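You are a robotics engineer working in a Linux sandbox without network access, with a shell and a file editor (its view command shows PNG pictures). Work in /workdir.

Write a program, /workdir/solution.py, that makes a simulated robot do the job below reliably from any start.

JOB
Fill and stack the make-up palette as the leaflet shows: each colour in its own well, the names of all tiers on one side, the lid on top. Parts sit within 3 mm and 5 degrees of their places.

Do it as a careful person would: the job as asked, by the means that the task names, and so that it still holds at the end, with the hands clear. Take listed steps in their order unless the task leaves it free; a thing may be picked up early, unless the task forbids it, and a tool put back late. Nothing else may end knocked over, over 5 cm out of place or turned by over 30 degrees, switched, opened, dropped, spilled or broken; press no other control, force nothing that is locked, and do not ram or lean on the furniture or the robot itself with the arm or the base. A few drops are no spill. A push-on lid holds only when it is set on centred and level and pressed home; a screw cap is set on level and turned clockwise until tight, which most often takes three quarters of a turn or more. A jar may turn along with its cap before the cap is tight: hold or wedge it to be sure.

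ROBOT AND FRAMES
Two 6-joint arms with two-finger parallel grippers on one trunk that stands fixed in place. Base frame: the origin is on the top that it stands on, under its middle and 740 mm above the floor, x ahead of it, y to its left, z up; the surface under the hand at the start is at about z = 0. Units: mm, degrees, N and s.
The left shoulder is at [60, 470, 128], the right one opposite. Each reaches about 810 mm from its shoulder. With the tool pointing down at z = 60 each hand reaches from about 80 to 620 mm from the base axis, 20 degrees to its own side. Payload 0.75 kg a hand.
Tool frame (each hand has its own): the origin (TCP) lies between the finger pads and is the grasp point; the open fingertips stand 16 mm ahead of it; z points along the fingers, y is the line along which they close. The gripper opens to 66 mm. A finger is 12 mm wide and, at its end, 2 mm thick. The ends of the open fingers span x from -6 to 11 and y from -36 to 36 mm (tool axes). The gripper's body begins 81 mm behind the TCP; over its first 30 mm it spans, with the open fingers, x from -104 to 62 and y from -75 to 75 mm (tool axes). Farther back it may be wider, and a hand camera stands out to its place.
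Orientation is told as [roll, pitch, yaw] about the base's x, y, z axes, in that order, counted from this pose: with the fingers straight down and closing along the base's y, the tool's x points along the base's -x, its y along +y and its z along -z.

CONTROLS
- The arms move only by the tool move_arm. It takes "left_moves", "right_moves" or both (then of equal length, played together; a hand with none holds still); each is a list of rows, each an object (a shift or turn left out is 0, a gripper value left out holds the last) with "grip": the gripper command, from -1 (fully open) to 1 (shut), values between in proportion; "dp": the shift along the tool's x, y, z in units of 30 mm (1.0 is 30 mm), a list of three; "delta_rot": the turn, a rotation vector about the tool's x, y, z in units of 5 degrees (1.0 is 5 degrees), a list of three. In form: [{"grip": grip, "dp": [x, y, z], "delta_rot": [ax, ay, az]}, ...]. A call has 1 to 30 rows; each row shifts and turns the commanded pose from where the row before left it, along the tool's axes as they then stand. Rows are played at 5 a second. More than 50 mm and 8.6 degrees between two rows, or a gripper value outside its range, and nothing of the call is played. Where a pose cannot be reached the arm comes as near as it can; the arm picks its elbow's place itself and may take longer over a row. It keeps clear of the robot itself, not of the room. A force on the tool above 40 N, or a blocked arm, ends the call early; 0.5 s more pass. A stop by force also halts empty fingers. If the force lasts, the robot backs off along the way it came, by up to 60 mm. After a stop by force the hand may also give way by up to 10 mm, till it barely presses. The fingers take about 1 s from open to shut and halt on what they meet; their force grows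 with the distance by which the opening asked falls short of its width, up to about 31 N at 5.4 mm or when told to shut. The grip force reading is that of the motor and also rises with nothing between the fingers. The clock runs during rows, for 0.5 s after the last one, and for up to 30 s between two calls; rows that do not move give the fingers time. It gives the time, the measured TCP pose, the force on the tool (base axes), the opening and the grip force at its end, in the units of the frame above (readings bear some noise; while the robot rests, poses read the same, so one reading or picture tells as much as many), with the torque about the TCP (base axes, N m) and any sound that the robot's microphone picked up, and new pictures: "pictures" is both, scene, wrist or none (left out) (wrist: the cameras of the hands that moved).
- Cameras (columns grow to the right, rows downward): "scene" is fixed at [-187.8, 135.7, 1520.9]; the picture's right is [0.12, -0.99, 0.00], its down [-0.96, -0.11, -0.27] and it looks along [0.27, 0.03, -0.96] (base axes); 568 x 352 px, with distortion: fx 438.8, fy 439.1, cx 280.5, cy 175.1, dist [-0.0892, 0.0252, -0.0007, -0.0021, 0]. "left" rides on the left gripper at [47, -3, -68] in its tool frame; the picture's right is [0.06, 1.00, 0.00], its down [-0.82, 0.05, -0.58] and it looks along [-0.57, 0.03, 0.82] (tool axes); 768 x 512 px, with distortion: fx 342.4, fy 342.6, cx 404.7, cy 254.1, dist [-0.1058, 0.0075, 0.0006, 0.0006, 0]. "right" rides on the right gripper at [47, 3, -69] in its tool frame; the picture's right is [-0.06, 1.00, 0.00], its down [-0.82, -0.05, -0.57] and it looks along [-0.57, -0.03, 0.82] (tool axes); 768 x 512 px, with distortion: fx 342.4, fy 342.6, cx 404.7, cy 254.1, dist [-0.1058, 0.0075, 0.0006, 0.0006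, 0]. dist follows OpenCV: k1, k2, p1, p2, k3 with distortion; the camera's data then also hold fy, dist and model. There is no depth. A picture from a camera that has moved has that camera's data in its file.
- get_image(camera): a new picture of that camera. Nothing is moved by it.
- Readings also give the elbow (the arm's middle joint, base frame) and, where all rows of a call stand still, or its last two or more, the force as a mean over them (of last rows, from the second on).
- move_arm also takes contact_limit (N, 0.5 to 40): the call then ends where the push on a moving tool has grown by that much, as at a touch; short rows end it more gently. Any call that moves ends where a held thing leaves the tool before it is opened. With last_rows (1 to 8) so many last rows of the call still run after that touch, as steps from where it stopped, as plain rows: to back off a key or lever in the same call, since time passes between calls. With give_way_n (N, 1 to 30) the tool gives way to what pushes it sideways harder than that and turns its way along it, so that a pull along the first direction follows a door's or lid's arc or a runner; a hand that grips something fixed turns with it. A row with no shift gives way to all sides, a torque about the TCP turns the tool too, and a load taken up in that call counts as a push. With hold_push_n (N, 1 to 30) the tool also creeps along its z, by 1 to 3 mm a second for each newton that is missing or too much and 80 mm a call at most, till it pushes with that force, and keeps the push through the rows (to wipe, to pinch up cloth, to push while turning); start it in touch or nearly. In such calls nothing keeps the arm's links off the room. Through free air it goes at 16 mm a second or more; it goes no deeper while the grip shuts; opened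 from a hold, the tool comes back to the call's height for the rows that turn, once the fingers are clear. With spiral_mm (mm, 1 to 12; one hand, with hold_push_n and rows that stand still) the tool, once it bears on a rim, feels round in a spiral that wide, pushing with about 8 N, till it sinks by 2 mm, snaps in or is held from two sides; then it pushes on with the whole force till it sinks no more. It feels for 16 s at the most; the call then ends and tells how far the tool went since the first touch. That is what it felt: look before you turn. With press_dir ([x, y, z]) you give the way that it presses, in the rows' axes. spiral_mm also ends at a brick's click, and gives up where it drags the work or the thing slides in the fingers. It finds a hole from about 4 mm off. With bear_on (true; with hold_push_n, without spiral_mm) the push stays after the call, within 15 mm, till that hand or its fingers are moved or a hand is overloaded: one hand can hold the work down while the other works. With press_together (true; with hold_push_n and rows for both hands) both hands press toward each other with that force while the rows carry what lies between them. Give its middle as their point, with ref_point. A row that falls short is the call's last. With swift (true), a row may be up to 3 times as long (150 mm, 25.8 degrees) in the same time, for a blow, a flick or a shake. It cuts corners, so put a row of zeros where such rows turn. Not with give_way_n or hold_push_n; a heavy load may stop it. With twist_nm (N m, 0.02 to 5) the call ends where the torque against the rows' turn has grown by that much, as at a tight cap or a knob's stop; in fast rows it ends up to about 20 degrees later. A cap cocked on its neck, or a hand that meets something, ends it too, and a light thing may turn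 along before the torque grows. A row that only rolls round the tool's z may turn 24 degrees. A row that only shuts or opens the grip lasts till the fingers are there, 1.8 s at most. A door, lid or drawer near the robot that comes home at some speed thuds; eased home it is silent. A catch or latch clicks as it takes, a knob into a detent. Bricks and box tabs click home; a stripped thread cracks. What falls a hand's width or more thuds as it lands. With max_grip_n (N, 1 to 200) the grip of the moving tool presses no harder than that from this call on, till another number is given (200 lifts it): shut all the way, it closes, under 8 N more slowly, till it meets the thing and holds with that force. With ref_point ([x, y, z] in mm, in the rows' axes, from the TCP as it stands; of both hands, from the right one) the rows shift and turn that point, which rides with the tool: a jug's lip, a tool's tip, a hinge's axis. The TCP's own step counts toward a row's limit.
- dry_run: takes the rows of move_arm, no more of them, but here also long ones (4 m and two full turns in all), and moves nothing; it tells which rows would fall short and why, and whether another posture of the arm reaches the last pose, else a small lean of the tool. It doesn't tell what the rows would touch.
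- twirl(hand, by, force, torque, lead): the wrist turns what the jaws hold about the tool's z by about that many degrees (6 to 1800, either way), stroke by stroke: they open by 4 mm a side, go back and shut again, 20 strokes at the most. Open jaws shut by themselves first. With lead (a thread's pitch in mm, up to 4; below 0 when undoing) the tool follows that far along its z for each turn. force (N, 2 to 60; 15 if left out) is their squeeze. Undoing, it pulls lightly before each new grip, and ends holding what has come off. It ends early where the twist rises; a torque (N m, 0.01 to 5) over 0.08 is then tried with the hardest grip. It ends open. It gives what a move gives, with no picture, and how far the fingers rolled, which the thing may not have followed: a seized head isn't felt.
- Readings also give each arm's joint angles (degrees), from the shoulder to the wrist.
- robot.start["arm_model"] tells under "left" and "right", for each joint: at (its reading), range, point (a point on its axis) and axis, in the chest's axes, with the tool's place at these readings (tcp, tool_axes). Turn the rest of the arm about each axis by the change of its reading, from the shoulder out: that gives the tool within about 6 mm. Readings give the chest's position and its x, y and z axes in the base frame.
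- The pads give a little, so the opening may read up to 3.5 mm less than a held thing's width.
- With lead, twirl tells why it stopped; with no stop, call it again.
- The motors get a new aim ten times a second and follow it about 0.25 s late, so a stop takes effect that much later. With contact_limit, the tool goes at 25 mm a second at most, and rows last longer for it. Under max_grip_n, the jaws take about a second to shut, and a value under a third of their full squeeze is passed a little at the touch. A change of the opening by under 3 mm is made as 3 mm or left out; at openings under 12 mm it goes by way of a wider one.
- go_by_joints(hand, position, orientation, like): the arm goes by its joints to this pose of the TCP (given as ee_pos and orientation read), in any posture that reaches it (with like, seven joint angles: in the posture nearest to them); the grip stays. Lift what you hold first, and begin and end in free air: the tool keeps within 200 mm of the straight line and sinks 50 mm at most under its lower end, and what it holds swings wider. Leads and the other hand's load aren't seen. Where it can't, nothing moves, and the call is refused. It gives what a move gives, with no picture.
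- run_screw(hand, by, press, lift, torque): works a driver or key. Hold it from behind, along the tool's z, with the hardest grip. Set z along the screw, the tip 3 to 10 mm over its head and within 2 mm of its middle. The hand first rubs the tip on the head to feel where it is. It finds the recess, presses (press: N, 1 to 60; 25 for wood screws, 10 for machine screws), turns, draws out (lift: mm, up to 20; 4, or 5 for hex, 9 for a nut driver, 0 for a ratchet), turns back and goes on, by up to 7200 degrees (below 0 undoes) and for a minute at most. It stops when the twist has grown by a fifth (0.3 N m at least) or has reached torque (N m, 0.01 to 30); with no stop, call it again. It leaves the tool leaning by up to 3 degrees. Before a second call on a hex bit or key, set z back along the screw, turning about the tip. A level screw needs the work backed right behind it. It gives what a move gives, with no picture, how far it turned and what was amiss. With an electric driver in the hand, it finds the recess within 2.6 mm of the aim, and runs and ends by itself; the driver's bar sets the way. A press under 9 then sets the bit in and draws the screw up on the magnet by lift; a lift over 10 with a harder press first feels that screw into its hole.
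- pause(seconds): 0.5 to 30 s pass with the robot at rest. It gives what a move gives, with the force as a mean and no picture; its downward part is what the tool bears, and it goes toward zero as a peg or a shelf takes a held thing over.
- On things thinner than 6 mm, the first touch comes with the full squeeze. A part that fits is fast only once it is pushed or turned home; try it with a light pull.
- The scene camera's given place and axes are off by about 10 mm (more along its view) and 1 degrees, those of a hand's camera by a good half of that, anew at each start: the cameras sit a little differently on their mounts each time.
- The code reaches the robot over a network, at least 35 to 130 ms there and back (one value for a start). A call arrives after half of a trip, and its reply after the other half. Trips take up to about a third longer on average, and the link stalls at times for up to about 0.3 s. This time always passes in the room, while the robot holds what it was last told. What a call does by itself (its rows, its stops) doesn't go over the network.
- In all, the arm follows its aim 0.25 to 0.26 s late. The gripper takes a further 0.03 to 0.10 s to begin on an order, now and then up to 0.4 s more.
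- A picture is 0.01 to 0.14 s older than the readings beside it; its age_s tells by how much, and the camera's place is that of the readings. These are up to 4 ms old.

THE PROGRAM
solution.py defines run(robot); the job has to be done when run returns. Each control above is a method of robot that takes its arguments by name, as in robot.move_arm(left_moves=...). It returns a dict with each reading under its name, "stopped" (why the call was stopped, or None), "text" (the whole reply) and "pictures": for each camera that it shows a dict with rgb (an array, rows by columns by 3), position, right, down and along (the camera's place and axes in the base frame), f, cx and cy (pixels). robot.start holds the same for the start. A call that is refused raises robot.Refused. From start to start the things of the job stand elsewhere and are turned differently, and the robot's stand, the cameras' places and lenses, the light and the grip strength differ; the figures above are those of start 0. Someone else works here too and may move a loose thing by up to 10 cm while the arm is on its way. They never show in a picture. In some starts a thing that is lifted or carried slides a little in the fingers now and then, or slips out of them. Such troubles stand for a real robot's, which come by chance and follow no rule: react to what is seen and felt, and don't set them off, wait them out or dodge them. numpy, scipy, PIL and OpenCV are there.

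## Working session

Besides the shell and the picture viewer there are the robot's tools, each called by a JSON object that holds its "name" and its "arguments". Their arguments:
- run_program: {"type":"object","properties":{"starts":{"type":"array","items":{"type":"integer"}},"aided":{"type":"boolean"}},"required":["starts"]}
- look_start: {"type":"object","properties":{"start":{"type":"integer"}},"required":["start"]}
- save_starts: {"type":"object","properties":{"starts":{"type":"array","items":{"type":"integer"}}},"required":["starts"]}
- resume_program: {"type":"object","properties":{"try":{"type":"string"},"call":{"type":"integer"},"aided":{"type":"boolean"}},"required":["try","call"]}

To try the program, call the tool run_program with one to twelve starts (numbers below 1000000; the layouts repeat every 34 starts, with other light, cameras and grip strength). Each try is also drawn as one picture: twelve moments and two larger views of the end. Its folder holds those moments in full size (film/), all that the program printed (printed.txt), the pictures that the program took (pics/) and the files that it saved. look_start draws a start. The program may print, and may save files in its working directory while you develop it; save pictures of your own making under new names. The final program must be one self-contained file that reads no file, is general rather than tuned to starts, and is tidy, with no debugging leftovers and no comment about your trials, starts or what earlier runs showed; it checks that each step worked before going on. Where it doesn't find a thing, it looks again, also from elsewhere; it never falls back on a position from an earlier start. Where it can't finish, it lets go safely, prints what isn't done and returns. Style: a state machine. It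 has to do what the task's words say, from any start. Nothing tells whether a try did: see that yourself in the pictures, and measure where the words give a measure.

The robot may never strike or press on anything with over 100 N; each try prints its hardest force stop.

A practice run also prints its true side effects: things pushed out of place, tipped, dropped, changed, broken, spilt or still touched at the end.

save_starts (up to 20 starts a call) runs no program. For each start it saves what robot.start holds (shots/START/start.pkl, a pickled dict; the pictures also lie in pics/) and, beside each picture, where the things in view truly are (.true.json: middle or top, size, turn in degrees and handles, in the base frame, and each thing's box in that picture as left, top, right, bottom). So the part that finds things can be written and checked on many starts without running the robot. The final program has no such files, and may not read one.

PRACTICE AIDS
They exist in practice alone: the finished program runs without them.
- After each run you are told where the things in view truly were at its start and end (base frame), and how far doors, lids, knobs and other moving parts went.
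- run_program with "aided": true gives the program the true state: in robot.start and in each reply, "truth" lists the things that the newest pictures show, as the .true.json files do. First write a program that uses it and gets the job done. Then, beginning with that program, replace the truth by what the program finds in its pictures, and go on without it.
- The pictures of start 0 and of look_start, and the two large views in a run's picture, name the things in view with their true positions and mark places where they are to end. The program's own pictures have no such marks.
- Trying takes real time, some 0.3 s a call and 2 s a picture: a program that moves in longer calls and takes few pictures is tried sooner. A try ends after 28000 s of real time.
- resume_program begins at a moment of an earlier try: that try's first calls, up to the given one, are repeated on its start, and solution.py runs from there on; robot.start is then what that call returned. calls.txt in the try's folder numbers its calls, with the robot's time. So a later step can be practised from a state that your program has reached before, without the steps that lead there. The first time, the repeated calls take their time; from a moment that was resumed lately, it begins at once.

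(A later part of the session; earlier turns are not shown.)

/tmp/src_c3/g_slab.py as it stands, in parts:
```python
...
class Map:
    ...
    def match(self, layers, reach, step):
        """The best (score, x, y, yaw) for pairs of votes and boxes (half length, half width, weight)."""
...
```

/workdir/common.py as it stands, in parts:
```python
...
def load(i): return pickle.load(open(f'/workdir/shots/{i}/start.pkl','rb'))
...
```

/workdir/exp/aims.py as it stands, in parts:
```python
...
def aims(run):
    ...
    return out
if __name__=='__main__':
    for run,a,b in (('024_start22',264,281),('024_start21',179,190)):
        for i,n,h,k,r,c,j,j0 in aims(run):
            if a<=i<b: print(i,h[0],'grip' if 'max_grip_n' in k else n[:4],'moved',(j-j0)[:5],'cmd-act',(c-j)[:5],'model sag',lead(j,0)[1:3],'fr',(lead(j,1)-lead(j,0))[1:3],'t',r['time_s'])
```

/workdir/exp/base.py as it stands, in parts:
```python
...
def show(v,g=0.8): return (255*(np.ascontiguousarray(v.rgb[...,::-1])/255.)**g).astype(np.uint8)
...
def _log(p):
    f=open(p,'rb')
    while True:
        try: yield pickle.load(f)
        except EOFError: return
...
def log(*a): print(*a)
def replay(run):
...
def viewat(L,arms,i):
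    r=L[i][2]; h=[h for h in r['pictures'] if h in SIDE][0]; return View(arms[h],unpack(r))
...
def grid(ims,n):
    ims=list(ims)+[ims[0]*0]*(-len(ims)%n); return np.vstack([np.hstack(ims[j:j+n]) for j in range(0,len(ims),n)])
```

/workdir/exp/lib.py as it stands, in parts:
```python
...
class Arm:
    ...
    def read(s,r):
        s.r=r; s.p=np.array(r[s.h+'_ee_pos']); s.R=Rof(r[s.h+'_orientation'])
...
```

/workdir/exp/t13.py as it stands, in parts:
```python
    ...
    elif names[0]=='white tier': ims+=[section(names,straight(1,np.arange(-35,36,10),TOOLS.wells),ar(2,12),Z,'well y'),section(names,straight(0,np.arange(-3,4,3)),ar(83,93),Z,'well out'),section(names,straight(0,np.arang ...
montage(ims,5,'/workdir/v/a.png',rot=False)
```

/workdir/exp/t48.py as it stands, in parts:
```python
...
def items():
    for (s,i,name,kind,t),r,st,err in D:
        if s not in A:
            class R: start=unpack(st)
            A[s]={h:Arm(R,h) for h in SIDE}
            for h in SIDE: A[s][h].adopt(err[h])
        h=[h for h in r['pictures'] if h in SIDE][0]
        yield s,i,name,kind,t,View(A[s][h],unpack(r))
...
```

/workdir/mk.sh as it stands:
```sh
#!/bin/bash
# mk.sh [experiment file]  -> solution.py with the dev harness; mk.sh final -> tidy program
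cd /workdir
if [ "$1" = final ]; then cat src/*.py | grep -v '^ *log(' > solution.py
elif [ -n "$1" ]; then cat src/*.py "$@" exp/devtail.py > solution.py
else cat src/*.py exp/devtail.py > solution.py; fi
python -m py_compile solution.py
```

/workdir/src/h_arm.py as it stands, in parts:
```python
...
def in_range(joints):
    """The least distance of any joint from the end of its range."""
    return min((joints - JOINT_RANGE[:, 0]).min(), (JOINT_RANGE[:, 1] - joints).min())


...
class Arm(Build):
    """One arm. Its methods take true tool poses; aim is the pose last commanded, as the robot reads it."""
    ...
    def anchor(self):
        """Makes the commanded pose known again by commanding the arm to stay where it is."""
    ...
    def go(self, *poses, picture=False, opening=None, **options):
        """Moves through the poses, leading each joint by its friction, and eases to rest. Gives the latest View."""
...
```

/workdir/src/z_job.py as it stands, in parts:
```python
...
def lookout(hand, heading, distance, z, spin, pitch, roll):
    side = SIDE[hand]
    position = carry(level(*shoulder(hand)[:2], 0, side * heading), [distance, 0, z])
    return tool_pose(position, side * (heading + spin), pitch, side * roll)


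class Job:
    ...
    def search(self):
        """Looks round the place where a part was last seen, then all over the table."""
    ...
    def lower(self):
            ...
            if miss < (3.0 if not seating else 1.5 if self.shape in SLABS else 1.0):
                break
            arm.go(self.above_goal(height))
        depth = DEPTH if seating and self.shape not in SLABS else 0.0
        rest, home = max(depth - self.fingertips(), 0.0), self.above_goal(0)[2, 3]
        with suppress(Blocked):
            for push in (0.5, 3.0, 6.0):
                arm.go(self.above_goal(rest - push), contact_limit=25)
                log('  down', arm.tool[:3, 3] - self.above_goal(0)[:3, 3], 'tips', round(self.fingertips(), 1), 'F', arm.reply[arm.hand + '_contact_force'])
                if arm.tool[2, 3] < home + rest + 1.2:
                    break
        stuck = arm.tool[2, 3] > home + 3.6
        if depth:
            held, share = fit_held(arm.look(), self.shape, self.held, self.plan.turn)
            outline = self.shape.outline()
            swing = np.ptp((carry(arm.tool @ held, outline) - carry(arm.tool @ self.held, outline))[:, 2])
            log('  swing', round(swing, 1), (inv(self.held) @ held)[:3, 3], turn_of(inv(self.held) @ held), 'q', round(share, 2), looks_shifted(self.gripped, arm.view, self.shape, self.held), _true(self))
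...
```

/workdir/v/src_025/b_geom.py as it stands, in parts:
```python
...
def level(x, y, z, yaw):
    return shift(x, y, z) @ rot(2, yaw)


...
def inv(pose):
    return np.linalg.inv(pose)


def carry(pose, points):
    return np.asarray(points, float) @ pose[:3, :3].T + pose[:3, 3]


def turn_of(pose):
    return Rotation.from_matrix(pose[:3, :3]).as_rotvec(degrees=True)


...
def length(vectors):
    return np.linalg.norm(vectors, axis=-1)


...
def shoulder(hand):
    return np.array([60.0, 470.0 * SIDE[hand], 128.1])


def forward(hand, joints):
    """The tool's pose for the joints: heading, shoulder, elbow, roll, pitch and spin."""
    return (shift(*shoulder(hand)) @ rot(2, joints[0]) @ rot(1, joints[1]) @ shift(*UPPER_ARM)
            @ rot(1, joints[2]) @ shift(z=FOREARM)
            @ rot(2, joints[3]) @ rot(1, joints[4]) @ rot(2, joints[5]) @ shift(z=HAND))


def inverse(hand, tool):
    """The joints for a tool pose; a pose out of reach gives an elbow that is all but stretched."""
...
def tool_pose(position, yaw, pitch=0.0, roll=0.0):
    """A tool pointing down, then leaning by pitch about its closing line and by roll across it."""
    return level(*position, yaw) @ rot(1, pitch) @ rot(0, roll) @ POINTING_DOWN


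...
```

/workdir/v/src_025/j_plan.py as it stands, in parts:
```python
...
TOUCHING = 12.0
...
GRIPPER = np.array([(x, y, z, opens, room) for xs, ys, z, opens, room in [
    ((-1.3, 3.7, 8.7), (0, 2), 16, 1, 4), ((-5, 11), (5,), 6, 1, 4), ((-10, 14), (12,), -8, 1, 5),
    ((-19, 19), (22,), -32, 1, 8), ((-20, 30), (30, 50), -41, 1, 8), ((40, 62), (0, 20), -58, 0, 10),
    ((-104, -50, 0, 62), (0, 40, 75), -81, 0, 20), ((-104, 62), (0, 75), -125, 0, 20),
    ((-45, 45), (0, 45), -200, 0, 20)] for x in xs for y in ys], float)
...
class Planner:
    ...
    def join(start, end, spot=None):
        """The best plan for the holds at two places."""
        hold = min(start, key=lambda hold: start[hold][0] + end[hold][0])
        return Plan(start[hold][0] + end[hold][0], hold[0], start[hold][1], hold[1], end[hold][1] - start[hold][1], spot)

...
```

```bash
cd /workdir; grep -h "  swing" runs/026_start[024]/out.txt | sed 's/  */ /g; s/ yaw [-0-9]*//' | awk '{print}' | cut -c1-120 | head -70
```

```text
 swing 1.5 [-0.21 -0.04 0.88] [0.04 1.79 0.05] q 0.72 False TRUE [0. 1. 0.] tilt 2
 swing 0.0 [-0.04 0. 0.03] [ 0. 0.02 -0.03] q 0.72 False TRUE [ 0. -1. 1.] tilt 0
 swing 2.8 [ 0.21 -0.04 0.26] [-0.07 -3.3 0.11] q 0.75 False TRUE [0. 0. 0.] tilt 3
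 swing 2.7 [-0.27 -0.01 0.18] [-0.04 3.22 -0.11] q 0.72 False TRUE [1. 0. 1.] tilt 3
 swing 2.9 [-0.26 0.01 0.28] [ 0.01 3.5 -0.09] q 0.72 False TRUE [1. 1. 1.] tilt 4
 swing 0.1 [ 0.05 -0.08 0.02] [-0.12 0.01 0. ] q 0.72 False TRUE [-1. 0. 0.] tilt 1
 swing 0.8 [-0.05 -0.02 0.52] [ 1.23 -1.24 0. ] q 0.72 False TRUE [-0.5 0. 0. ] tilt 2
 swing 0.0 [0.01 0.01 0. ] [ 0.01 0. -0. ] q 0.69 False TRUE [-1. 0. 0.] tilt 0
 swing 0.0 [-0.02 0.02 0. ] [-0.01 -0.02 -0. ] q 0.67 False TRUE [ 0.5 -1. 1. ] tilt 1
 swing 1.3 [-0.35 0.02 0.1 ] [0.02 2.88 0. ] q 0.72 False TRUE [-1. 1. 0.] tilt 3
 swing 0.0 [0.03 0.02 0.01] [-0.1 0.01 0. ] q 0.31 False TRUE [ 0. 0. -1.] tilt 7
 swing 0.0 [-0. 0.03 0. ] [-0.03 -0.01 -0. ] q 0.67 False TRUE [ 0.5 -1. 2. ] tilt 0
 swing 0.0 [ 0.15 -0. 0.08] [-0.01 -0.01 -0. ] q 0.69 False TRUE [0. 0. 0.] tilt 0
 swing 0.0 [-0. 0.02 0.01] [-0.02 -0.01 -0. ] q 0.67 False TRUE [0.5 0. 0. ] tilt 0
 swing 0.0 [ 0. 0.03 -0. ] [ 0.01 0. -0. ] q 0.72 False TRUE [ 0. -1. 0.] tilt 0
 swing 4.8 [0.78 0.01 2.43] [-0. -3.41 0.11] q 0.8 False TRUE?
 swing 0.0 [-0. -0. -0.] [ 0. -0. -0.09] q 0.72 False TRUE?
 swing 5.1 [0.44 0.01 1.49] [-0. -3.69 -0.08] q 0.74 False TRUE?
 swing 0.0 [-0. 0.01 0. ] [-0. -0. 0.07] q 0.77 False TRUE?
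 swing 0.0 [0.01 0.04 0.02] [ 0.01 -0.01 0.04] q 0.78 False TRUE [-1. -0.1 2. ] tilt 0
 swing 1.1 [0.11 0.02 0.27] [ 0.08 -1.3 0.1 ] q 0.75 False TRUE [0. 0. 2.] tilt 1
 swing 2.9 [0.31 0.02 2.5 ] [0.1 3.43 0.5 ] q 0.72 True TRUE [-2.9 -1. 2. ] tilt 4
 swing 0.0 [ 0.01 0.01 -0. ] [0.04 0.01 0.07] q 0.72 False TRUE [ 0.1 -0.9 0. ] tilt 0
 swing 4.4 [-0.06 -0.04 1.91] [-0.07 9.52 -0. ] q 0.69 True TRUE [-0.1 0.5 -1. ] tilt 10
 swing 2.6 [0.97 0.03 0.59] [-0.37 -5.49 0.02] q 0.72 True TRUE [-0.1 0.5 1. ] tilt 4
 swing 0.1 [-0.02 -0.04 0. ] [-0.28 -0.01 -0. ] q 0.72 False TRUE [-0.1 0.5 2. ] tilt 2
 swing 0.0 [-0.01 -0.01 0.01] [0. 0.01 0. ] q 0.67 False TRUE [-0.5 0.7 0. ] tilt 0
 swing 5.4 [-1.31 0.05 1.17] [-0.04 11.67 -0. ] q 0.69 True TRUE [-1. -0. -1.] tilt 11
 swing 0.0 [ 0.01 -0.01 0. ] [-0.01 0. 0. ] q 0.69 False TRUE [ 0. -1. 2.] tilt 1
 swing 0.0 [ 0.02 -0.02 0.02] [0.05 0.02 0. ] q 0.72 False TRUE [ 0.5 -0.7 0. ] tilt 0
 swing 4.8 [-0.37 -0.61 2.02] [-8.9 5. -0.01] q 0.69 True TRUE [-0.9 -0.5 -1. ] tilt 11
 swing 0.1 [ 0.06 -0. 0.03] [-0.05 -0.1 -0. ] q 0.69 False TRUE [0. 0.5 3. ] tilt 0
 swing 0.1 [ 0.03 -0.2 0.01] [-0.22 0.01 0. ] q 0.47 False TRUE [-1.1 0.4 1. ] tilt 2
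 swing 0.0 [-0.02 0.01 0. ] [ 0. -0.01 -0. ] q 0.69 False TRUE [-0.5 0.7 1. ] tilt 0
 swing 4.5 [-0.83 -0.42 0.99] [-4.93 8.36 -0.01] q 0.69 True TRUE [-1. -0. 0.] tilt 10
 swing 0.0 [ 0.03 -0.04 0. ] [-0.06 -0.03 0. ] q 0.69 False TRUE [-0. -0. 2.] tilt 0
 swing 0.0 [-0.01 -0.02 0.02] [-0.02 -0.06 -0. ] q 0.72 False TRUE [0.5 0.3 0. ] tilt 1
 swing 0.0 [ 0.04 -0.03 0.02] [-0.03 -0.01 0. ] q 0.67 False TRUE [-0.9 -0.5 1. ] tilt 0
 swing 2.1 [-0.36 0.03 -0.13] [0. 1.47 0.1 ] q 0.76 False TRUE [-4. -0.7 0. ] tilt 4
 swing 0.0 [0. 0.04 0. ] [-0.01 -0. 0.04] q 0.76 False TRUE [0.9 0.6 1. ] tilt 3
 swing 1.1 [0.64 0.04 4.28] [-0.01 0.78 -0.15] q 0.74 False TRUE [-1. 0.4 0. ] tilt 4
 swing 1.5 [-0.19 0.01 1.95] [-0.17 1.7 -0.1 ] q 0.72 True TRUE [-2.1 -0.2 3. ] tilt 2
 swing 0.1 [-0.49 0.08 3. ] [ 0. -0.17 -0.25] q 0.72 False TRUE [ 1.1 -0.9 3. ] tilt 1
 swing 3.8 [-0.68 0.1 2.17] [-0.09 4.46 0.18] q 0.78 True TRUE [-0.9 0.1 0. ] tilt 4
 swing 0.0 [ 0.01 -0.09 0.01] [0.01 0. 0.02] q 0.78 False TRUE [0.1 0.1 2. ] tilt 0
 swing 3.4 [-0.85 0.02 1.6 ] [-0.5 7.25 -0.03] q 0.69 True TRUE [-1.1 0.1 -1. ] tilt 8
 swing 0.3 [-0. -0.12 -0. ] [-0.54 0.01 0. ] q 0.72 False TRUE [-0.1 0.2 1. ] tilt 3
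 swing 3.6 [0.63 0.13 1.2 ] [-0.18 -7.75 0.02] q 0.69 False TRUE [0.4 0.1 0. ] tilt 9
 swing 0.1 [-0.02 -0.08 0. ] [-0.16 -0.01 -0. ] q 0.69 False TRUE [-0.6 0.1 2. ] tilt 2
 swing 5.7 [-1.61 0.11 1.35] [ 0.21 12.21 0.02] q 0.69 True TRUE [-1. -0.1 -1. ] tilt 12
 swing 0.1 [ 0. -0.01 -0. ] [ 0.12 0.01 -0. ] q 0.69 False TRUE [-0.1 1. 3. ] tilt 0
 swing 0.0 [-0. -0.06 0.01] [ 0.04 -0.01 0. ] q 0.72 False TRUE [ 0.6 -0.1 0. ] tilt 0
 swing 0.0 [ 0.08 -0.02 0.05] [-0.08 -0. -0. ] q 0.72 False TRUE [ 0.1 -0.2 0. ] tilt 1
 swing 0.2 [ 0.24 0.23 -1.58] [-0.13 0.49 0. ] q 0.53 False TRUE [-1.1 -0.9 3. ] tilt 1
 swing 0.0 [-0.03 -0.04 0. ] [-0.03 -0.03 -0. ] q 0.67 False TRUE [ 0.5 -0.9 0. ] tilt 1
 swing 0.0 [0. 0.03 0.02] [-0.01 -0.03 -0. ] q 0.72 False TRUE [-1. -0.1 0. ] tilt 1
 swing 1.0 [-0.28 -0.3 1.18] [ 1.52 -1.49 -0. ] q 0.69 False TRUE [ 0.6 -1.1 0. ] tilt 3
 swing 4.4 [-0.87 0.17 0.21] [0. 9.59 0. ] q 0.75 True TRUE [ 1.1 0.9 -1. ] tilt 10
 swing 0.0 [-0.05 -0. 0.01] [ 0.03 -0.01 0. ] q 0.75 False TRUE [ 0.2 -1.2 1. ] tilt 1
 swing 4.3 [0.49 0. 0.31] [ 0.01 -3.09 -0. ] q 0.77 False TRUE?
 swing 0.0 [-0. 0.03 -0. ] [-0.01 -0.01 -0.07] q 0.7 False TRUE?
 swing 6.0 [0.47 0.07 0.47] [-0.02 -4.28 -0.01] q 0.76 False TRUE?
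 swing 0.0 [0. 0. 0.] [ 0. -0. -0.] q 0.69 False TRUE?
```

```bash
cd /workdir; sed -n '/PREPARE pink tier/,$p' runs/026_start1/out.txt | grep -v "^CHOOSE\|^MAKE_ROOM" | cut -c1-170 | head -60
```

```text
PREPARE pink tier [call 127]
  plan left turn 0 0 pitch 20 cost 5.7 spot False
APPROACH pink tier [call 127]
  sight pink tier [211.21 393.13  -0.29] -90.7 moved [0.03 1.13 0.66] tilt 0.0 q 0.69 True
GRASP pink tier [call 128]
  sight pink tier [211.05 393.15  -0.27] -90.7 moved [-0.01 -0.16  0.01] tilt 0.0 q 0.71 True
  at grasp [-2.81  3.62 24.76]
pink tier: the fingers did not get it
PREPARE pink tier [call 135]
  plan left turn 0 0 pitch 20 cost 10.5 spot False
APPROACH pink tier [call 135]
  sight pink tier [210.95 393.34  -0.43] -90.7 moved [-0.19 -0.1  -0.16] tilt 0.0 q 0.64 True
GRASP pink tier [call 136]
  sight pink tier [210.97 393.31  -0.28] -90.6 moved [0.03 0.02 0.16] tilt 0.0 q 0.69 True
  at grasp [-3.    7.19 25.76]
pink tier: the fingers did not get it
PREPARE pink tier [call 143]
  plan left turn 0 0 pitch 20 cost 15.5 spot False
APPROACH pink tier [call 143]
  sight pink tier [210.94 393.33  -0.24] -90.6 moved [-0.01 -0.03  0.03] tilt 0.0 q 0.67 True
GRASP pink tier [call 144]
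  sight pink tier [211.03 393.32  -0.58] -90.7 moved [ 0.    0.1  -0.34] tilt 0.0 q 0.69 True
  at grasp [-3.31  5.38 45.72]
pink tier: the fingers did not get it
PREPARE pink tier [call 151]
  plan left turn 180 0 pitch -28 cost 19.3 spot False
APPROACH pink tier [call 151]
  sight pink tier [211.05 393.23  -0.47] -90.7 moved [0.09 0.02 0.11] tilt 0.0 q 0.67 True
GRASP pink tier [call 153]
  sight pink tier [211.18 393.12  -0.43] -90.7 moved [0.11 0.13 0.04] tilt 0.0 q 0.67 True
  at grasp [-4.78  5.75 60.01]
pink tier: the fingers did not get it
PREPARE pink tier [call 160]
  plan left turn 0 0 pitch 20 cost 20.4 spot False
APPROACH pink tier [call 160]
  sight pink tier [211.16 393.31  -0.35] -90.7 moved [-0.19 -0.02  0.08] tilt 0.0 q 0.67 True
GRASP pink tier [call 162]
  sight pink tier [211.11 393.32  -0.31] -90.7 moved [-0.01 -0.05  0.04] tilt 0.0 q 0.66 True
  at grasp [-4.09  7.48 56.82]
pink tier: the fingers did not get it
PREPARE pink tier [call 169]
  plan left turn 180 0 pitch -28 cost 24.2 spot False
APPROACH pink tier [call 169]
  sight pink tier [210.54 393.74  -0.33] -90.7 moved [-0.42 -0.57 -0.02] tilt 0.0 q 0.67 True
GRASP pink tier [call 171]
  sight pink tier [211.12 393.38  -0.33] -90.7 moved [ 0.36  0.58 -0.  ] tilt 0.0 q 0.65 True
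  at grasp [-3.8   5.43 56.46]
pink tier: the fingers did not get it
PREPARE pink tier [call 178]
  plan left turn 0 0 pitch 20 cost 25.5 spot False
APPROACH pink tier [call 178]
  sight pink tier [210.83 393.26  -0.4 ] -90.6 moved [ 0.12 -0.29 -0.08] tilt 0.0 q 0.68 True
GRASP pink tier [call 180]
  sight pink tier [211.08 393.1   -0.44] -90.5 moved [ 0.15  0.25 -0.04] tilt 0.0 q 0.67 True
  at grasp [-5.72  4.39 50.26]
pink tier: the fingers did not get it
PREPARE pink tier [call 187]
  plan left turn 180 0 pitch -28 cost 29.2 spot False
APPROACH pink tier [call 187]
  sight pink tier [210.23 393.33  -0.47] -90.6 moved [-0.22 -0.86 -0.03] tilt 0.0 q 0.64 True
```

```bash
cd /workdir; grep -n "STOPPED" runs/026_start1/out.txt | cut -c1-250; cat > exp/t1.py <<'E'
exec(open('/workdir/exp/aims.py').read().split("if __name__")[0])
for i,n,h,k,r,c,j,j0 in aims('026_start1'):
    if 127<=i<135 or 151<=i<158: print(i,h[0],'grip' if 'max_grip_n' in k else n[:4],'act',j.round(0),'cmd-act',(c-j).round(1),'pos',r[h+'_ee_pos'],'F',r[h+'_contact_force'],'|',r['text'].split('\n')[0][:160])
L,arms=replay('026_start1')
ims=[cv2.resize(show(viewat(L,arms,i)),None,fx=0.6,fy=0.6) for i in (128,129,153,154)]
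cv2.imwrite('/workdir/v/a.png',grid(ims,2))
E
timeout 550 python3 exp/t1.py; ls runs/026_start1/film; sed -n 95,128p src/b_geom.py
```

```text
213:  STOPPED 190 stopped in row 4 (left hand): the force on the tool passed its limit at 43 N (the readings are from after the stop); the commanded pose is now the measured one
234:  STOPPED 203 stopped in row 4 (left hand): the force on the tool passed its limit at 47 N (the readings are from after the stop); the commanded pose is now the measured one
127 l go_b act [ -6.  -6. 127.  -9.  72. 152.] cmd-act [-0.  -0.8 -0.4 -0.1  0.1 -0. ] pos [294.7, 415.6, 85.6] F [-0.7, 0.9, -1.3] | time_s: 358.6
128 l move act [-45. -17. 143.  13.  70.  38.] cmd-act [-0.4 -1.1  0.2  0.1  0.2 -0.2] pos [204.4, 385.3, 68.8] F [4.2, -3.5, 0.3] | time_s: 364.0
129 l move act [-45. -13. 146.  14.  63.  36.] cmd-act [-0.2  0.1  0.1  0.3 -0.  -0.3] pos [204.9, 385.6, 42.9] F [0.6, -1.1, 3.5] | time_s: 366.2
130 l move act [-45. -12. 146.  14.  62.  35.] cmd-act [-0.3  3.9  1.8  1.4 -5.4 -1.9] pos [204.9, 385.3, 39.5] F [1.5, 0.6, 2.8] | time_s: 367.1
131 l move act [-45. -13. 146.  14.  63.  36.] cmd-act [-0.3  3.7  1.6  1.3 -5.4 -2. ] pos [203.3, 387.3, 42.4] F [0.8, 1.0, 1.9] | time_s: 369.1
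132 l move act [-45. -13. 146.  14.  64.  36.] cmd-act [-0.1  4.   1.7  1.2 -6.1 -2. ] pos [202.5, 389.7, 43.9] F [-0.1, -0.8, 1.9] | time_s: 371.1
133 l grip act [-45. -16. 144.  14.  69.  37.] cmd-act [ 0.2  2.8  1.3  0.8 -5.4 -1.3] pos [199.3, 392.2, 61.4] F [-0.8, 1.2, -4.5] | time_s: 372.2
134 l move act [-45. -22. 139.  13.  80.  40.] cmd-act [-0.3  1.3  2.5  0.5 -5.2 -1.5] pos [200.3, 390.3, 107.7] F [-0.2, -1.8, -4.6] | time_s: 374.4
151 l go_b act [-46. -25. 132.  14.  92.  40.] cmd-act [ 0.1  0.4  0.1  0.3 -0.  -0.3] pos [201.5, 393.6, 155.2] F [0.3, 0.6, 2.8] | time_s: 402.2
152 l move act [ -48.  -10.  140.   18.   74. -148.] cmd-act [-0.5 -1.2  0.2  0.1  0.4 -0.4] pos [213.5, 389.3, 65.1] F [4.2, -2.5, -2.3] | time_s: 410.3
153 l move act [ -49.  -12.  142.   17.   74. -149.] cmd-act [-0.3 -1.3  0.4  0.   0.4 -0.3] pos [201.2, 395.8, 65.0] F [3.5, -3.5, -2.3] | time_s: 412.1
154 l move act [ -49.  -12.  142.   17.   74. -149.] cmd-act [-0.3  5.   2.4  2.1 -7.  -2.3] pos [201.1, 395.9, 65.0] F [3.3, -2.5, -1.3] | time_s: 413.1
155 l move act [ -49.  -12.  142.   17.   74. -149.] cmd-act [ -0.2   9.8   4.2   3.3 -13.   -4.9] pos [200.9, 396.1, 64.9] F [3.4, -3.8, -1.7] | time_s: 413.9
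156 l move act [ -49.  -15.  142.   17.   77. -148.] cmd-act [ -0.2  10.4   4.6   3.1 -13.3  -4.5] pos [200.6, 397.0, 77.7] F [-1.0, 0.4, 2.7] | time_s: 415.9
157 l move act [ -49.  -15.  141.   17.   78. -148.] cmd-act [  0.   10.5   4.8   3.1 -13.5  -4.4] pos [200.4, 396.6, 81.1] F [0.1, -0.7, 3.8] | time_s: 418.1
  calibration [(array([0.26, 0.46]), np.float64(0.99), array([-0.1 ,  0.04, -0.19,  1.53, -0.34,  0.37, -0.38,  2.72, -9.35, -0.08,  0.05, -0.1 ,  0.35, -1.27, -0.44, -0.02,  0.01])), (array([0.24, 0.53]), np.float64(0.99), array([ 0.53,  0.22,  0.16, -0.82, -2.64, -0.24, -4.72,  5.39, -1.96,  0.18, -0.46,  0.26, -0.55,  1.12, -0.1 , -0.23, -0.37]))]
00_0s.png
01_27s.png
02_47s.png
03_74s.png
04_100s.png
05_154s.png
06_191s.png
07_240s.png
08_299s.png
09_372s.png
10_436s.png
11_528s.png


def inverse(hand, tool):
    """The joints for a tool pose; a pose out of reach gives an elbow that is all but stretched."""
    wrist = tool[:3, 3] - HAND * tool[:3, 2] - shoulder(hand)
    upper = length(UPPER_ARM)
    reach = min(length(wrist), upper + FOREARM - 0.5)
    crank = np.arctan2(UPPER_ARM[0], UPPER_ARM[2])
    bend = np.arccos(np.clip((reach ** 2 - upper ** 2 - FOREARM ** 2) / (2 * upper * FOREARM), -1, 1))
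    lift = np.arccos(np.clip((reach ** 2 + upper ** 2 - FOREARM ** 2) / (2 * upper * reach), -1, 1))
    arm = np.degrees([np.arctan2(wrist[1], wrist[0]),
                      np.arctan2(length(wrist[:2]), wrist[2]) - lift - crank, bend + crank])
    rest = (rot(2, arm[0]) @ rot(1, arm[1] + arm[2])).T @ tool
    return np.r_[arm, np.degrees([np.arctan2(rest[1, 2], rest[0, 2]), np.arccos(np.clip(rest[2, 2], -1, 1)),
                                  np.arctan2(rest[2, 1], -rest[2, 0])])]


def tool_pose(position, yaw, pitch=0.0, roll=0.0):
    """A tool pointing down, then leaning by pitch about its closing line and by roll across it."""
    return level(*position, yaw) @ rot(1, pitch) @ rot(0, roll) @ POINTING_DOWN


def read_tool(reply, hand):
    pose = shift(*reply[hand + "_ee_pos"])
    pose[:3, :3] = Rotation.from_euler("xyz", reply[hand + "_orientation"], degrees=True).as_matrix()
    return pose @ POINTING_DOWN


def read_camera(picture):
    pose = shift(*picture["position"])
    axes = np.transpose([picture["right"], picture["down"], picture["along"]])
    pose[:3, :3] = Rotation.from_matrix(axes).as_matrix()
    return pose
```

View /workdir/runs/026_start1/film.png

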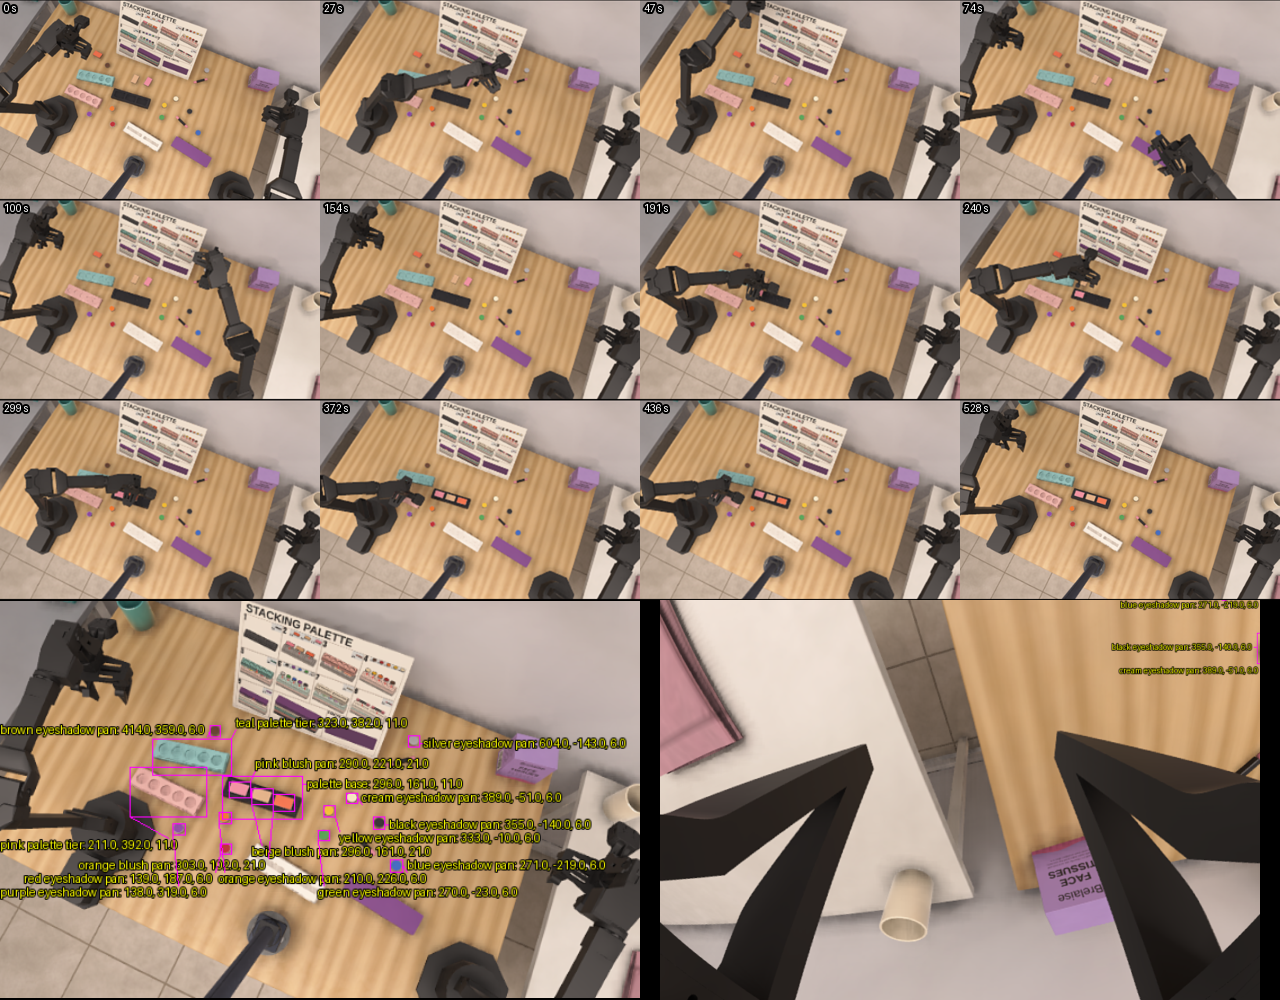

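```bash
cd /workdir; cat > exp/t1.py <<'E'
exec(open('/workdir/exp/base.py').read())
import re,collections
for i,(n,k,r) in enumerate(_log('/workdir/runs/026_start1/log.pk')):
    if i in (130,131,154,190): print(i,[x for x in r if x not in('text','truth','pictures')][-4:],'\n'.join(l[:420] for l in r['text'].split('\n') if not re.match(r'(left|right)_|chest|time_s',l))[:900])
C=collections.Counter()
for run in sorted(os.listdir('/workdir/runs')):
    if run[:3] in('024','025','026'):
        for i,(n,k,r) in enumerate(_log(f'/workdir/runs/{run}/log.pk')):
            for l in r.get('text','').split('\n'):
                if re.search('short|reach|clear',l): C[run]+=1; last=(i,l[:200])
        if C[run]: print(run,C[run],last)
E
timeout 580 python3 exp/t1.py
```

```text
130 ['right_elbow', "left joints allow a turn about the tool's z of", 'chest position', 'chest axes'] left hand out of reach, approached as far as the arm can: row 1 (row 1: the arm would meet the robot's body; short by 6.0 mm and 0.0 degrees)
left joints allow a turn about the tool's z of: [0.0, -110.0]
131 ['right_elbow', "left joints allow a turn about the tool's z of", 'chest position', 'chest axes'] left joints allow a turn about the tool's z of: [0.0, -120.0]
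154 ['right_elbow', "left joints allow a turn about the tool's z of", 'chest position', 'chest axes'] left hand out of reach, approached as far as the arm can: row 1 (row 1: the arm would meet the robot's body; short by 21.0 mm and 2.0 degrees)
left joints allow a turn about the tool's z of: [0.0, -20.0]
190 ['chest position', 'chest axes', 'stops so far', 'stopped in row 4 (left hand)'] left joints allow a turn about the tool's z of: [320.0, -20.0]
stops so far: 1, the hardest at 43 N
stopped in row 4 (left hand): the force on the tool passed its limit at 43 N (the readings are from after the stop); the commanded pose is now the measured one
026_start1 20 (202, "left hand out of reach, approached as far as the arm can: row 8 (row 8: the arm would meet the robot's body; short by 5.0 mm and 0.0 degrees)")
```

```bash
cd /workdir; cat > exp/zone.py <<'E'
def run(robot):
    import re,pickle
    out=[]; A=Arm(robot,'left'); A.anchor(); A.go(lookout('left',-30,330,200,0,0,0))
    def row(a,b):
        c=inv(a)@b; return {"dp":(c[:3,3]/30).tolist(),"delta_rot":(turn_of(c)/5).tolist()}
    def probe(poses):
        j0=inverse('left',A.aim); j1=inverse('left',poses[0])
        lead_in=[forward('left',j) for j in np.linspace(j0,j1,5)[1:]]
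        P=[A.aim]+lead_in+poses[1:]
        r=robot.dry_run(left_moves=[row(a,b) for a,b in zip(P,P[1:])])
        return r['text']
    n=0
    for centre,heading,radii in ((shoulder('left')[:2],-30,np.arange(250,94,-6.)),(shoulder('left')[:2],-85,np.arange(250,94,-6.)),(np.zeros(2),60,np.arange(220,64,-6.)),(np.zeros(2),0,np.arange(220,64,-6.))):
        for z in (18,70):
            for pitch in (0,-20,20,-35,35):
                for spin in range(-150,151,30):
                    poses=[tool_pose(carry(level(*centre,0,heading),[r,0,z]),heading+spin,pitch) for r in radii]
                    if in_range(inverse('left',poses[0]))<0: continue
                    try: t=probe(poses)
                    except robot.Refused as e: t='REFUSED '+str(e)
                    out.append((centre,heading,radii,z,pitch,spin,poses,t)); n+=1
                    if n in(1,7): print(t[:1500])
    pickle.dump(out,open('zone.pkl','wb'))
E
./mk.sh exp/zone.py
```

```text
(no output)
```

{"name": "run_program", "arguments": {"starts": [1], "aided": true}}

```text
start 1: the program ran to its end; ended at 37 s after 418 calls; force stops 0; side effects: none; picture: runs/027_start1/film.png
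truly, at the start (base frame, mm): palette base middle [296.0, 161.0, 11.0], turned -83.0 degrees; pink blush pan middle [417.0, 119.0, 5.0], turned 175.0 degrees; beige blush pan middle [402.0, 188.0, 5.0], turned 179.0 degrees; orange blush pan middle [451.0, 439.0, 5.0], turned 85.0 degrees; pink palette tier middle [208.0, 392.0, 11.0], turned -91.0 degrees; cream eyeshadow pan middle [389.0, -51.0, 6.0], turned -141.0 degrees; yellow eyeshadow pan middle [333.0, -10.0, 6.0], turned -15.0 degrees; orange eyeshadow pan middle [210.0, 226.0, 6.0], turned -129.0 degrees; red eyeshadow pan middle [139.0, 187.0, 6.0], turned 32.0 degrees; brown eyeshadow pan middle [414.0, 359.0, 6.0], turned 112.0 degrees; teal palette tier middle [323.0, 382.0, 11.0], turned -79.0 degrees; silver eyeshadow pan middle [604.0, -143.0, 6.0], turned 176.0 degrees; green eyeshadow pan middle [270.0, -23.0, 6.0], turned 60.0 degrees; blue eyeshadow pan middle [271.0, -219.0, 6.0], turned -34.0 degrees; purple eyeshadow pan middle [138.0, 319.0, 6.0], turned 14.0 degrees; black eyeshadow pan middle [355.0, -140.0, 6.0], turned -48.0 degrees
truly, at the end (base frame, mm): palette base middle [296.0, 161.0, 11.0], turned -83.0 degrees; pink blush pan middle [417.0, 119.0, 5.0], turned 175.0 degrees; beige blush pan middle [402.0, 188.0, 5.0], turned 179.0 degrees; orange blush pan middle [451.0, 439.0, 5.0], turned 85.0 degrees; pink palette tier middle [208.0, 392.0, 11.0], turned -91.0 degrees; cream eyeshadow pan middle [389.0, -51.0, 6.0], turned -141.0 degrees; yellow eyeshadow pan middle [333.0, -10.0, 6.0], turned -15.0 degrees; orange eyeshadow pan middle [210.0, 226.0, 6.0], turned -129.0 degrees; red eyeshadow pan middle [139.0, 187.0, 6.0], turned 32.0 degrees; brown eyeshadow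 pan middle [414.0, 359.0, 6.0], turned 112.0 degrees; teal palette tier middle [323.0, 382.0, 11.0], turned -79.0 degrees; silver eyeshadow pan middle [604.0, -143.0, 6.0], turned 176.0 degrees; green eyeshadow pan middle [270.0, -23.0, 6.0], turned 60.0 degrees; blue eyeshadow pan middle [271.0, -219.0, 6.0], turned -34.0 degrees; purple eyeshadow pan middle [138.0, 319.0, 6.0], turned 14.0 degrees; black eyeshadow pan middle [355.0, -140.0, 6.0], turned -48.0 degrees
calls 418 real 67
left hand would fall short: row 20, 21, 22, 23, 24, 25, 26, 27, 28, 29 (row 20: the arm would meet the robot's body; short by 5.0 mm and 0.0 degrees; no clear posture reaches the last pose from here)
```

```bash
cd /workdir; cp runs/027_start1/zone.pkl v/; cat > exp/t1.py <<'E'
exec(open('/workdir/exp/base.py').read())
import re,collections
Z=pickle.load(open('/workdir/v/zone.pkl','rb')); T={}; why=collections.Counter()
for centre,heading,radii,z,pitch,spin,poses,t in Z:
    m=re.search(r'\(row (\d+): (.*?);',t)
    k=(tuple(centre),heading,z,pitch)
    if m:
        r=int(m[1]); why[m[2]]+=1
        T.setdefault(k,{})[spin]=('%4d'%radii[r-4] if r>=4 else '   <')+m[2].replace("the arm would meet the robot's body",' ')[:1]
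    else: T.setdefault(k,{})[spin]='   . '; why[t[:40]]+=1
print(why); print(' '*26,''.join('%4d '%s for s in range(-150,151,30)))
for k,v in T.items(): print('%-8s %4d z%3d p%4d '%('pole' if k[0][0]==0 else 'foot',*k[1:]),''.join(v.get(s,'     ') for s in range(-150,151,30)))
E
timeout 580 python3 exp/t1.py
```

```text
Counter({"the arm would meet the robot's body": 366, 'every row is in reach': 45, 'joint 6 at its end (1 is at the shoulder)': 5})
                           -150 -120  -90  -60  -30    0   30   60   90  120  150 
foot      -30 z 18 p   0   148  178  172  178  160  130  154  178  172  178  154 
foot      -30 z 18 p -20   130  160  172  196  184  202  178  196  178  166  136 
foot      -30 z 18 p  20   220  196  178  166  136  112  130  160  172  196  220 
foot      -30 z 18 p -35   124  148  172  208  202       202  208  178  154  130 
foot      -30 z 18 p  35   232  208  178  154  130  112  130  148  172  208  232 
foot      -30 z 70 p   0   136  154  160  160  142  118  136  160  160  160  142 
foot      -30 z 70 p -20   130  148  160  166  148  124  148  166  160  154  136 
foot      -30 z 70 p  20   142  166  160  154  142  118  136  154  160  166  148 
foot      -30 z 70 p -35   136  148  160  172  160  154  154  172  160  148  136 
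foot      -30 z 70 p  35   196  178  160  154  142  124  142  148  160  178  172 
foot      -85 z 18 p   0   148  160  166  166  154  130  148  166  166  166  154 
foot      -85 z 18 p -20   130  148  166  184  178  190  178  184  178  160  136 
foot      -85 z 18 p  20   226  184  178  160  136  112  130  148  172  184  220 
foot      -85 z 18 p -35   124  142  172  190  202       190  202  178  154  130 
foot      -85 z 18 p  35   238  202  178  154  130  106  124  142  172  196  238 
foot      -85 z 70 p   0   130  142  154  154  142  118  130  148  154  154  142 
foot      -85 z 70 p -20   124  136  148  160  148  124  136  154  154  148  130 
foot      -85 z 70 p  20   142  160  154  148  136  118  124  136  148  160  148 
foot      -85 z 70 p -35   124  136  148  166  166  154  154  172  160  148  130 
foot      -85 z 70 p  35   220  172  160  148  136  118  130  142  148  166  166 
pole       60 z 18 p   0    76  106  100  100   76   82       100  100  106   94 
pole       60 z 18 p -20     .   94  100  112   94  112       118  100   94   70 
pole       60 z 18 p  20    94  112  100   94   70    .  118j  94  100  112  100 
pole       60 z 18 p -35         88  100  124  118  136            100   88    . 
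pole       60 z 18 p  35   148  124  100   88    .    .        88  100  124  148 
pole       60 z 70 p   0     .   76   82   76    .    .        76   82   76  100 
pole       60 z 70 p -20     .   70   82   88   82   94        94   76   70    . 
pole       60 z 70 p  20    82   88   76   70    .    .  130j  70   82   94  106 
pole       60 z 70 p -35     .    .   76  106  112  118             76    .    . 
pole       60 z 70 p  35   106  100   76    .    .    .  106j  70   76  106  112 
pole        0 z 18 p   0    76  100  100  100   76   82   76  100  100        76 
pole        0 z 18 p -20     .   94  100  112   94  112   94  112  100         . 
pole        0 z 18 p  20    94  112  100   94   70    .   70   94  100  112   94 
pole        0 z 18 p -35     .   88  100  124  118  142  124  124              . 
pole        0 z 18 p  35   148  124             70    .    .   88  100  124  148 
pole        0 z 70 p   0     .   76   76   76    .    .    .   76   82j        . 
pole        0 z 70 p -20     .    .   76   88   70   88   70   88   88j        . 
pole        0 z 70 p  20    70   88   76   70    .    .    .    .   76   88   70 
pole        0 z 70 p -35     .    .   76  100   88  112  106  100              . 
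pole        0 z 70 p  35   106  100              .    .    .    .   76  100   94 
```

```bash
cd /workdir; cat > exp/zfit.py <<'E'
exec(open('/workdir/exp/base.py').read())
import re
from scipy.optimize import least_squares
Z=pickle.load(open('/workdir/v/zone.pkl','rb')); D=[]
for centre,heading,radii,z,pitch,spin,poses,t in Z:
    m=re.search(r'\(row (\d+): the arm would meet',t)
    if m and int(m[1])>4:
        k=int(m[1])-4; P=poses[k].copy(); P[:3,3]=(poses[k][:3,3]+poses[k-1][:3,3])/2; P[:2,3]-=centre; D.append((centre[0]==0,heading,z,pitch,spin,P))
pole=np.array([d[0] for d in D]); P=np.array([d[5] for d in D]); H=np.array([d[1] for d in D]); I=np.array([d[2:5] for d in D])
def res(x,K):
    S=x[4:].reshape(K,4); S=np.vstack([S,S*[1,-1,1,1]])
    W=np.einsum('nij,kj->nki',P[:,:3,:3],S[:,:3])+P[:,None,:3,3]
    rad=length(W[...,:2])
    foot=np.hypot(np.maximum(rad-x[3],0),np.maximum(W[...,2]-x[0],0))+np.minimum(rad-x[3],0)*(W[...,2]<x[0])+x[3]+x[2]*(H==-85)[:,None]
    return (np.where(pole[:,None],rad+x[1],foot)-S[:,3]).min(1)
rng=np.random.default_rng(0)
for K in (3,4,5):
    best=None
    for it in range(25):
        x=np.r_[rng.uniform(100,200),50,5,rng.uniform(0,50),np.c_[rng.uniform(-30,50,K),rng.uniform(0,70,K),rng.uniform(-220,-20,K),rng.uniform(70,120,K)].ravel()]
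        s=least_squares(res,x,args=(K,),loss='soft_l1',f_scale=3,max_nfev=150)
        if best is None or s.cost<best.cost: best=s
    r=res(best.x,K); print(K,best.cost,best.x[:4],best.x[4:].reshape(K,4).round(0).tolist(),'foot',np.percentile(r[~pole],[0,5,50,95,100]),'pole',np.percentile(r[pole],[0,5,50,95,100]))
E
timeout 580 python3 exp/zfit.py
```

```text
3 5278.548768198555 [187.65  66.42   3.77  87.63] [[1.0, 34.0, -20.0, 133.0], [-25.0, 83.0, -173.0, 98.0], [40.0, 23.0, -176.0, 94.0]] foot [-14.88 -10.5   -0.11  14.65  25.59] pole [-21.9  -21.15   0.7   15.68  25.65]
4 5017.319263425961 [180.83  65.17   3.61  72.99] [[-18.0, 67.0, -172.0, 86.0], [1.0, 35.0, -19.0, 132.0], [40.0, 23.0, -184.0, 93.0], [-27.0, 95.0, -174.0, 90.0]] foot [-18.94 -11.32  -0.43  14.97  29.1 ] pole [-22.86 -21.73   0.96  14.92  25.15]
5 4858.761030017692 [58.46 76.75  3.5  60.7 ] [[-0.0, 54.0, -203.0, 91.0], [-75.0, 78.0, -82.0, 103.0], [82.0, 21.0, -93.0, 100.0], [1.0, 39.0, -32.0, 139.0], [1.0, 36.0, -217.0, 73.0]] foot [-12.28  -9.04  -0.08  11.94  28.27] pole [-22.62 -19.1    0.44  18.69  22.13]
```

```bash
cd /workdir; cat > exp/zfit2.py <<'E'
exec(open('/workdir/exp/zfit.py').read().split('def res(')[0])
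from scipy.optimize import differential_evolution
def cyl(W,R,h):
    a,b=length(W[...,:2])-R,W[...,2]-h
    return np.hypot(np.maximum(a,0),np.maximum(b,0))+np.minimum(np.maximum(a,b),0)
def res(x,K,sel):
    S=x[7:].reshape(K,4); S=np.vstack([S,S*[1,-1,1,1]]); Q=P[sel]
    W=np.einsum('nij,kj->nki',Q[:,:3,:3],S[:,:3])+Q[:,None,:3,3]
    o=x[6]*(H[sel]==-85)[:,None]
    d=np.where(pole[sel][:,None],np.minimum(cyl(W,x[3],x[4]),cyl(W,x[5],1e4)),np.minimum(cyl(W,x[0],x[1]),cyl(W,x[2],1e4))+o)
    return (d-S[:,3]).min(1)
rng=np.random.default_rng(0); sel=np.ones(len(P),bool)
S0=np.array([[0,35,10,5],[0,80,-41,10],[60,20,-70,10],[-100,20,-90,10],[0,90,-100,10],[0,30,-200,20]],float)
for K in (5,6):
    best=None
    for it in range(40):
        x=np.r_[np.array([110,70,55,45,50,20,4])+rng.normal(0,8,7),(S0[:K]+rng.normal(0,[15,12,12,3],(K,4))).ravel()]
        x0=x.copy()
        s=least_squares(lambda x:np.r_[res(x,K,sel),(x-x0)/60],x,loss='soft_l1',f_scale=3,max_nfev=60)
        if best is None or s.cost<best.cost: best=s
    r=res(best.x,K,sel); print(K,round(best.cost),best.x[:7],best.x[7:].reshape(K,4).round(0).tolist(),'foot',np.percentile(r[~pole],[0,5,50,95,100]),'pole',np.percentile(r[pole],[0,5,50,95,100]))
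# present model at the thresholds
half=GRIPPER[:,:3]+33*GRIPPER[:,3:4]*[0,1,0]; pts=np.vstack([half,half*[1,-1,1]]); W=np.einsum('nij,kj->nki',P[:,:3,:3],pts)+P[:,None,:3,3]
g=length(W[...,:2])-np.where(pole[:,None],np.maximum(54-0.3*W[...,2],40),np.maximum(105-0.3*W[...,2],78))
c=TOUCHING*np.maximum(1-(g/np.tile(GRIPPER[:,4],2)).min(1),0)**2
print('cost at threshold foot',np.percentile(c[~pole],[0,10,25,50,90]),'pole',np.percentile(c[pole],[0,10,25,50,90]))
for k in np.nonzero(c<9)[0]: print('pole' if pole[k] else 'foot',H[k],I[k],c[k].round(1),end=' | ')
E
timeout 580 python3 exp/zfit2.py
```

```text
5 1356 [135.23  94.94  52.15  71.43  93.45  43.48   1.19] [[0.0, 30.0, -30.0, 4.0], [-0.0, 138.0, -38.0, -41.0], [74.0, 16.0, -80.0, -26.0], [-84.0, -0.0, -116.0, 5.0], [-1.0, 47.0, -75.0, -5.0]] foot [-10.46  -6.76   0.25   5.09  17.92] pole [-9.63 -5.65 -0.1   5.01 10.85]
6 1278 [150.41 105.48  42.66  86.99 104.64  17.78   0.85] [[0.0, 34.0, -21.0, -15.0], [-0.0, 151.0, -32.0, -58.0], [-2.0, 19.0, -95.0, 3.0], [-106.0, 11.0, -81.0, -30.0], [-40.0, 95.0, -128.0, -5.0], [36.0, 24.0, -146.0, 7.0]] foot [-11.36  -7.59   0.22   5.11  21.59] pole [-11.37  -2.97   0.33   3.73  19.26]
cost at threshold foot [  0.     0.16   3.92  19.54 140.68] pole [ 10.44  48.79  62.5  103.09 269.51]
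foot -30 [  18    0 -120] 6.9 | foot -30 [ 18   0 -90] 0.2 | foot -30 [ 18   0 -60] 3.9 | foot -30 [18  0 60] 3.9 | foot -30 [18  0 90] 0.2 | foot -30 [ 18   0 120] 6.9 | foot -30 [ 18 -20 -90] 0.7 | foot -30 [ 18 -20 -60] 0.7 | foot -30 [ 18 -20   0] 0.4 | foot -30 [ 18 -20  60] 0.7 | foot -30 [ 18 -20  90] 0.0 | foot -30 [  18   20 -120] 1.3 | foot -30 [ 18  20 -90] 0.0 | foot -30 [ 18  20 -60] 2.2 | foot -30 [ 18  20 -30] 1.9 | foot -30 [18 20 30] 5.0 | foot -30 [18 20 60] 6.3 | foot -30 [18 20 90] 0.0 | foot -30 [ 18  20 120] 1.3 | foot -30 [ 18 -35 -90] 0.6 | foot -30 [ 18 -35 -60] 0.2 | foot -30 [ 18 -35  60] 0.2 | foot -30 [ 18 -35  90] 0.0 | foot -30 [  18   35 -120] 1.4 | foot -30 [ 18  35 -90] 0.0 | foot -30 [ 18  35 -60] 0.1 | foot -30 [ 18  35 -30] 3.8 | foot -30 [18 35  0] 2.9 | foot -30 [18 35 30] 3.8 | foot -30 [18 35 60] 2.9 | foot -30 [18 35 90] 0.1 | foot -30 [ 18  35 120] 1.4 | foot -30 [ 70   0 -90] 3.0 | foot -30 [70  0 90] 3.0 | foot -30 [ 70 -20 -90] 6.4 | foot -30 [ 70 -20  90] 6.4 | foot -30 [ 70  20 -90] 4.2 | foot -30 [ 70  20 -30] 0.3 | foot -30 [70 20  0] 3.5 | foot -30 [70 20 30] 1.9 | foot -30 [70 20 90] 4.2 | foot -30 [  70  -35 -150] 7.8 | foot -30 [ 70 -35 -90] 6.1 | foot -30 [ 70 -35  90] 6.1 | foot -30 [ 70 -35 150] 7.8 | foot -30 [  70   35 -120] 7.9 | foot -30 [ 70  35 -90] 6.7 | foot -30 [ 70  35 -60] 0.1 | foot -30 [ 70  35 -30] 0.0 | foot -30 [70 35  0] 0.0 | foot -30 [70 35 30] 0.0 | foot -30 [70 35 60] 1.7 | foot -30 [70 35 90] 6.7 | foot -30 [ 70  35 120] 7.9 | foot -85 [ 18 -20 -60] 7.5 | foot -85 [ 18 -20   0] 7.4 | foot -85 [ 18 -20  60] 7.5 | foot -85 [ 18 -20  90] 0.0 | foot -85 [  18   20 -120] 6.6 | foot -85 [ 18  20 -90] 0.0 | foot -85 [ 18  20 -60] 6.3 | foot -85 [ 18  20 -30] 1.9 | foot -85 [18 20 30] 5.0 | foot -85 [18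 20 90] 0.0 | foot -85 [ 18  20 120] 6.6 | foot -85 [ 18 -35 -90] 0.6 | foot -85 [ 18 -35  60] 1.8 | foot -85 [ 18 -35  90] 0.0 | foot -85 [  18   35 -120] 3.6 | foot -85 [ 18  35 -90] 0.0 | foot -85 [ 18  35 -60] 0.1 | foot -85 [ 18  35 -30] 3.8 | foot -85 [18 35 90] 0.1 | foot -85 [ 18  35 120] 6.8 | foot -85 [ 70  20 -30] 1.9 | foot -85 [70 20  0] 3.5 | foot -85 [ 70 -35  90] 6.1 | foot -85 [ 70  35 -90] 6.7 | foot -85 [ 70  35 -60] 1.7 | foot -85 [ 70  35 -30] 0.0 | foot -85 [70 35  0] 0.0 | foot -85 [70 35 30] 0.0 | foot -85 [70 35 60] 5.2 | 
```

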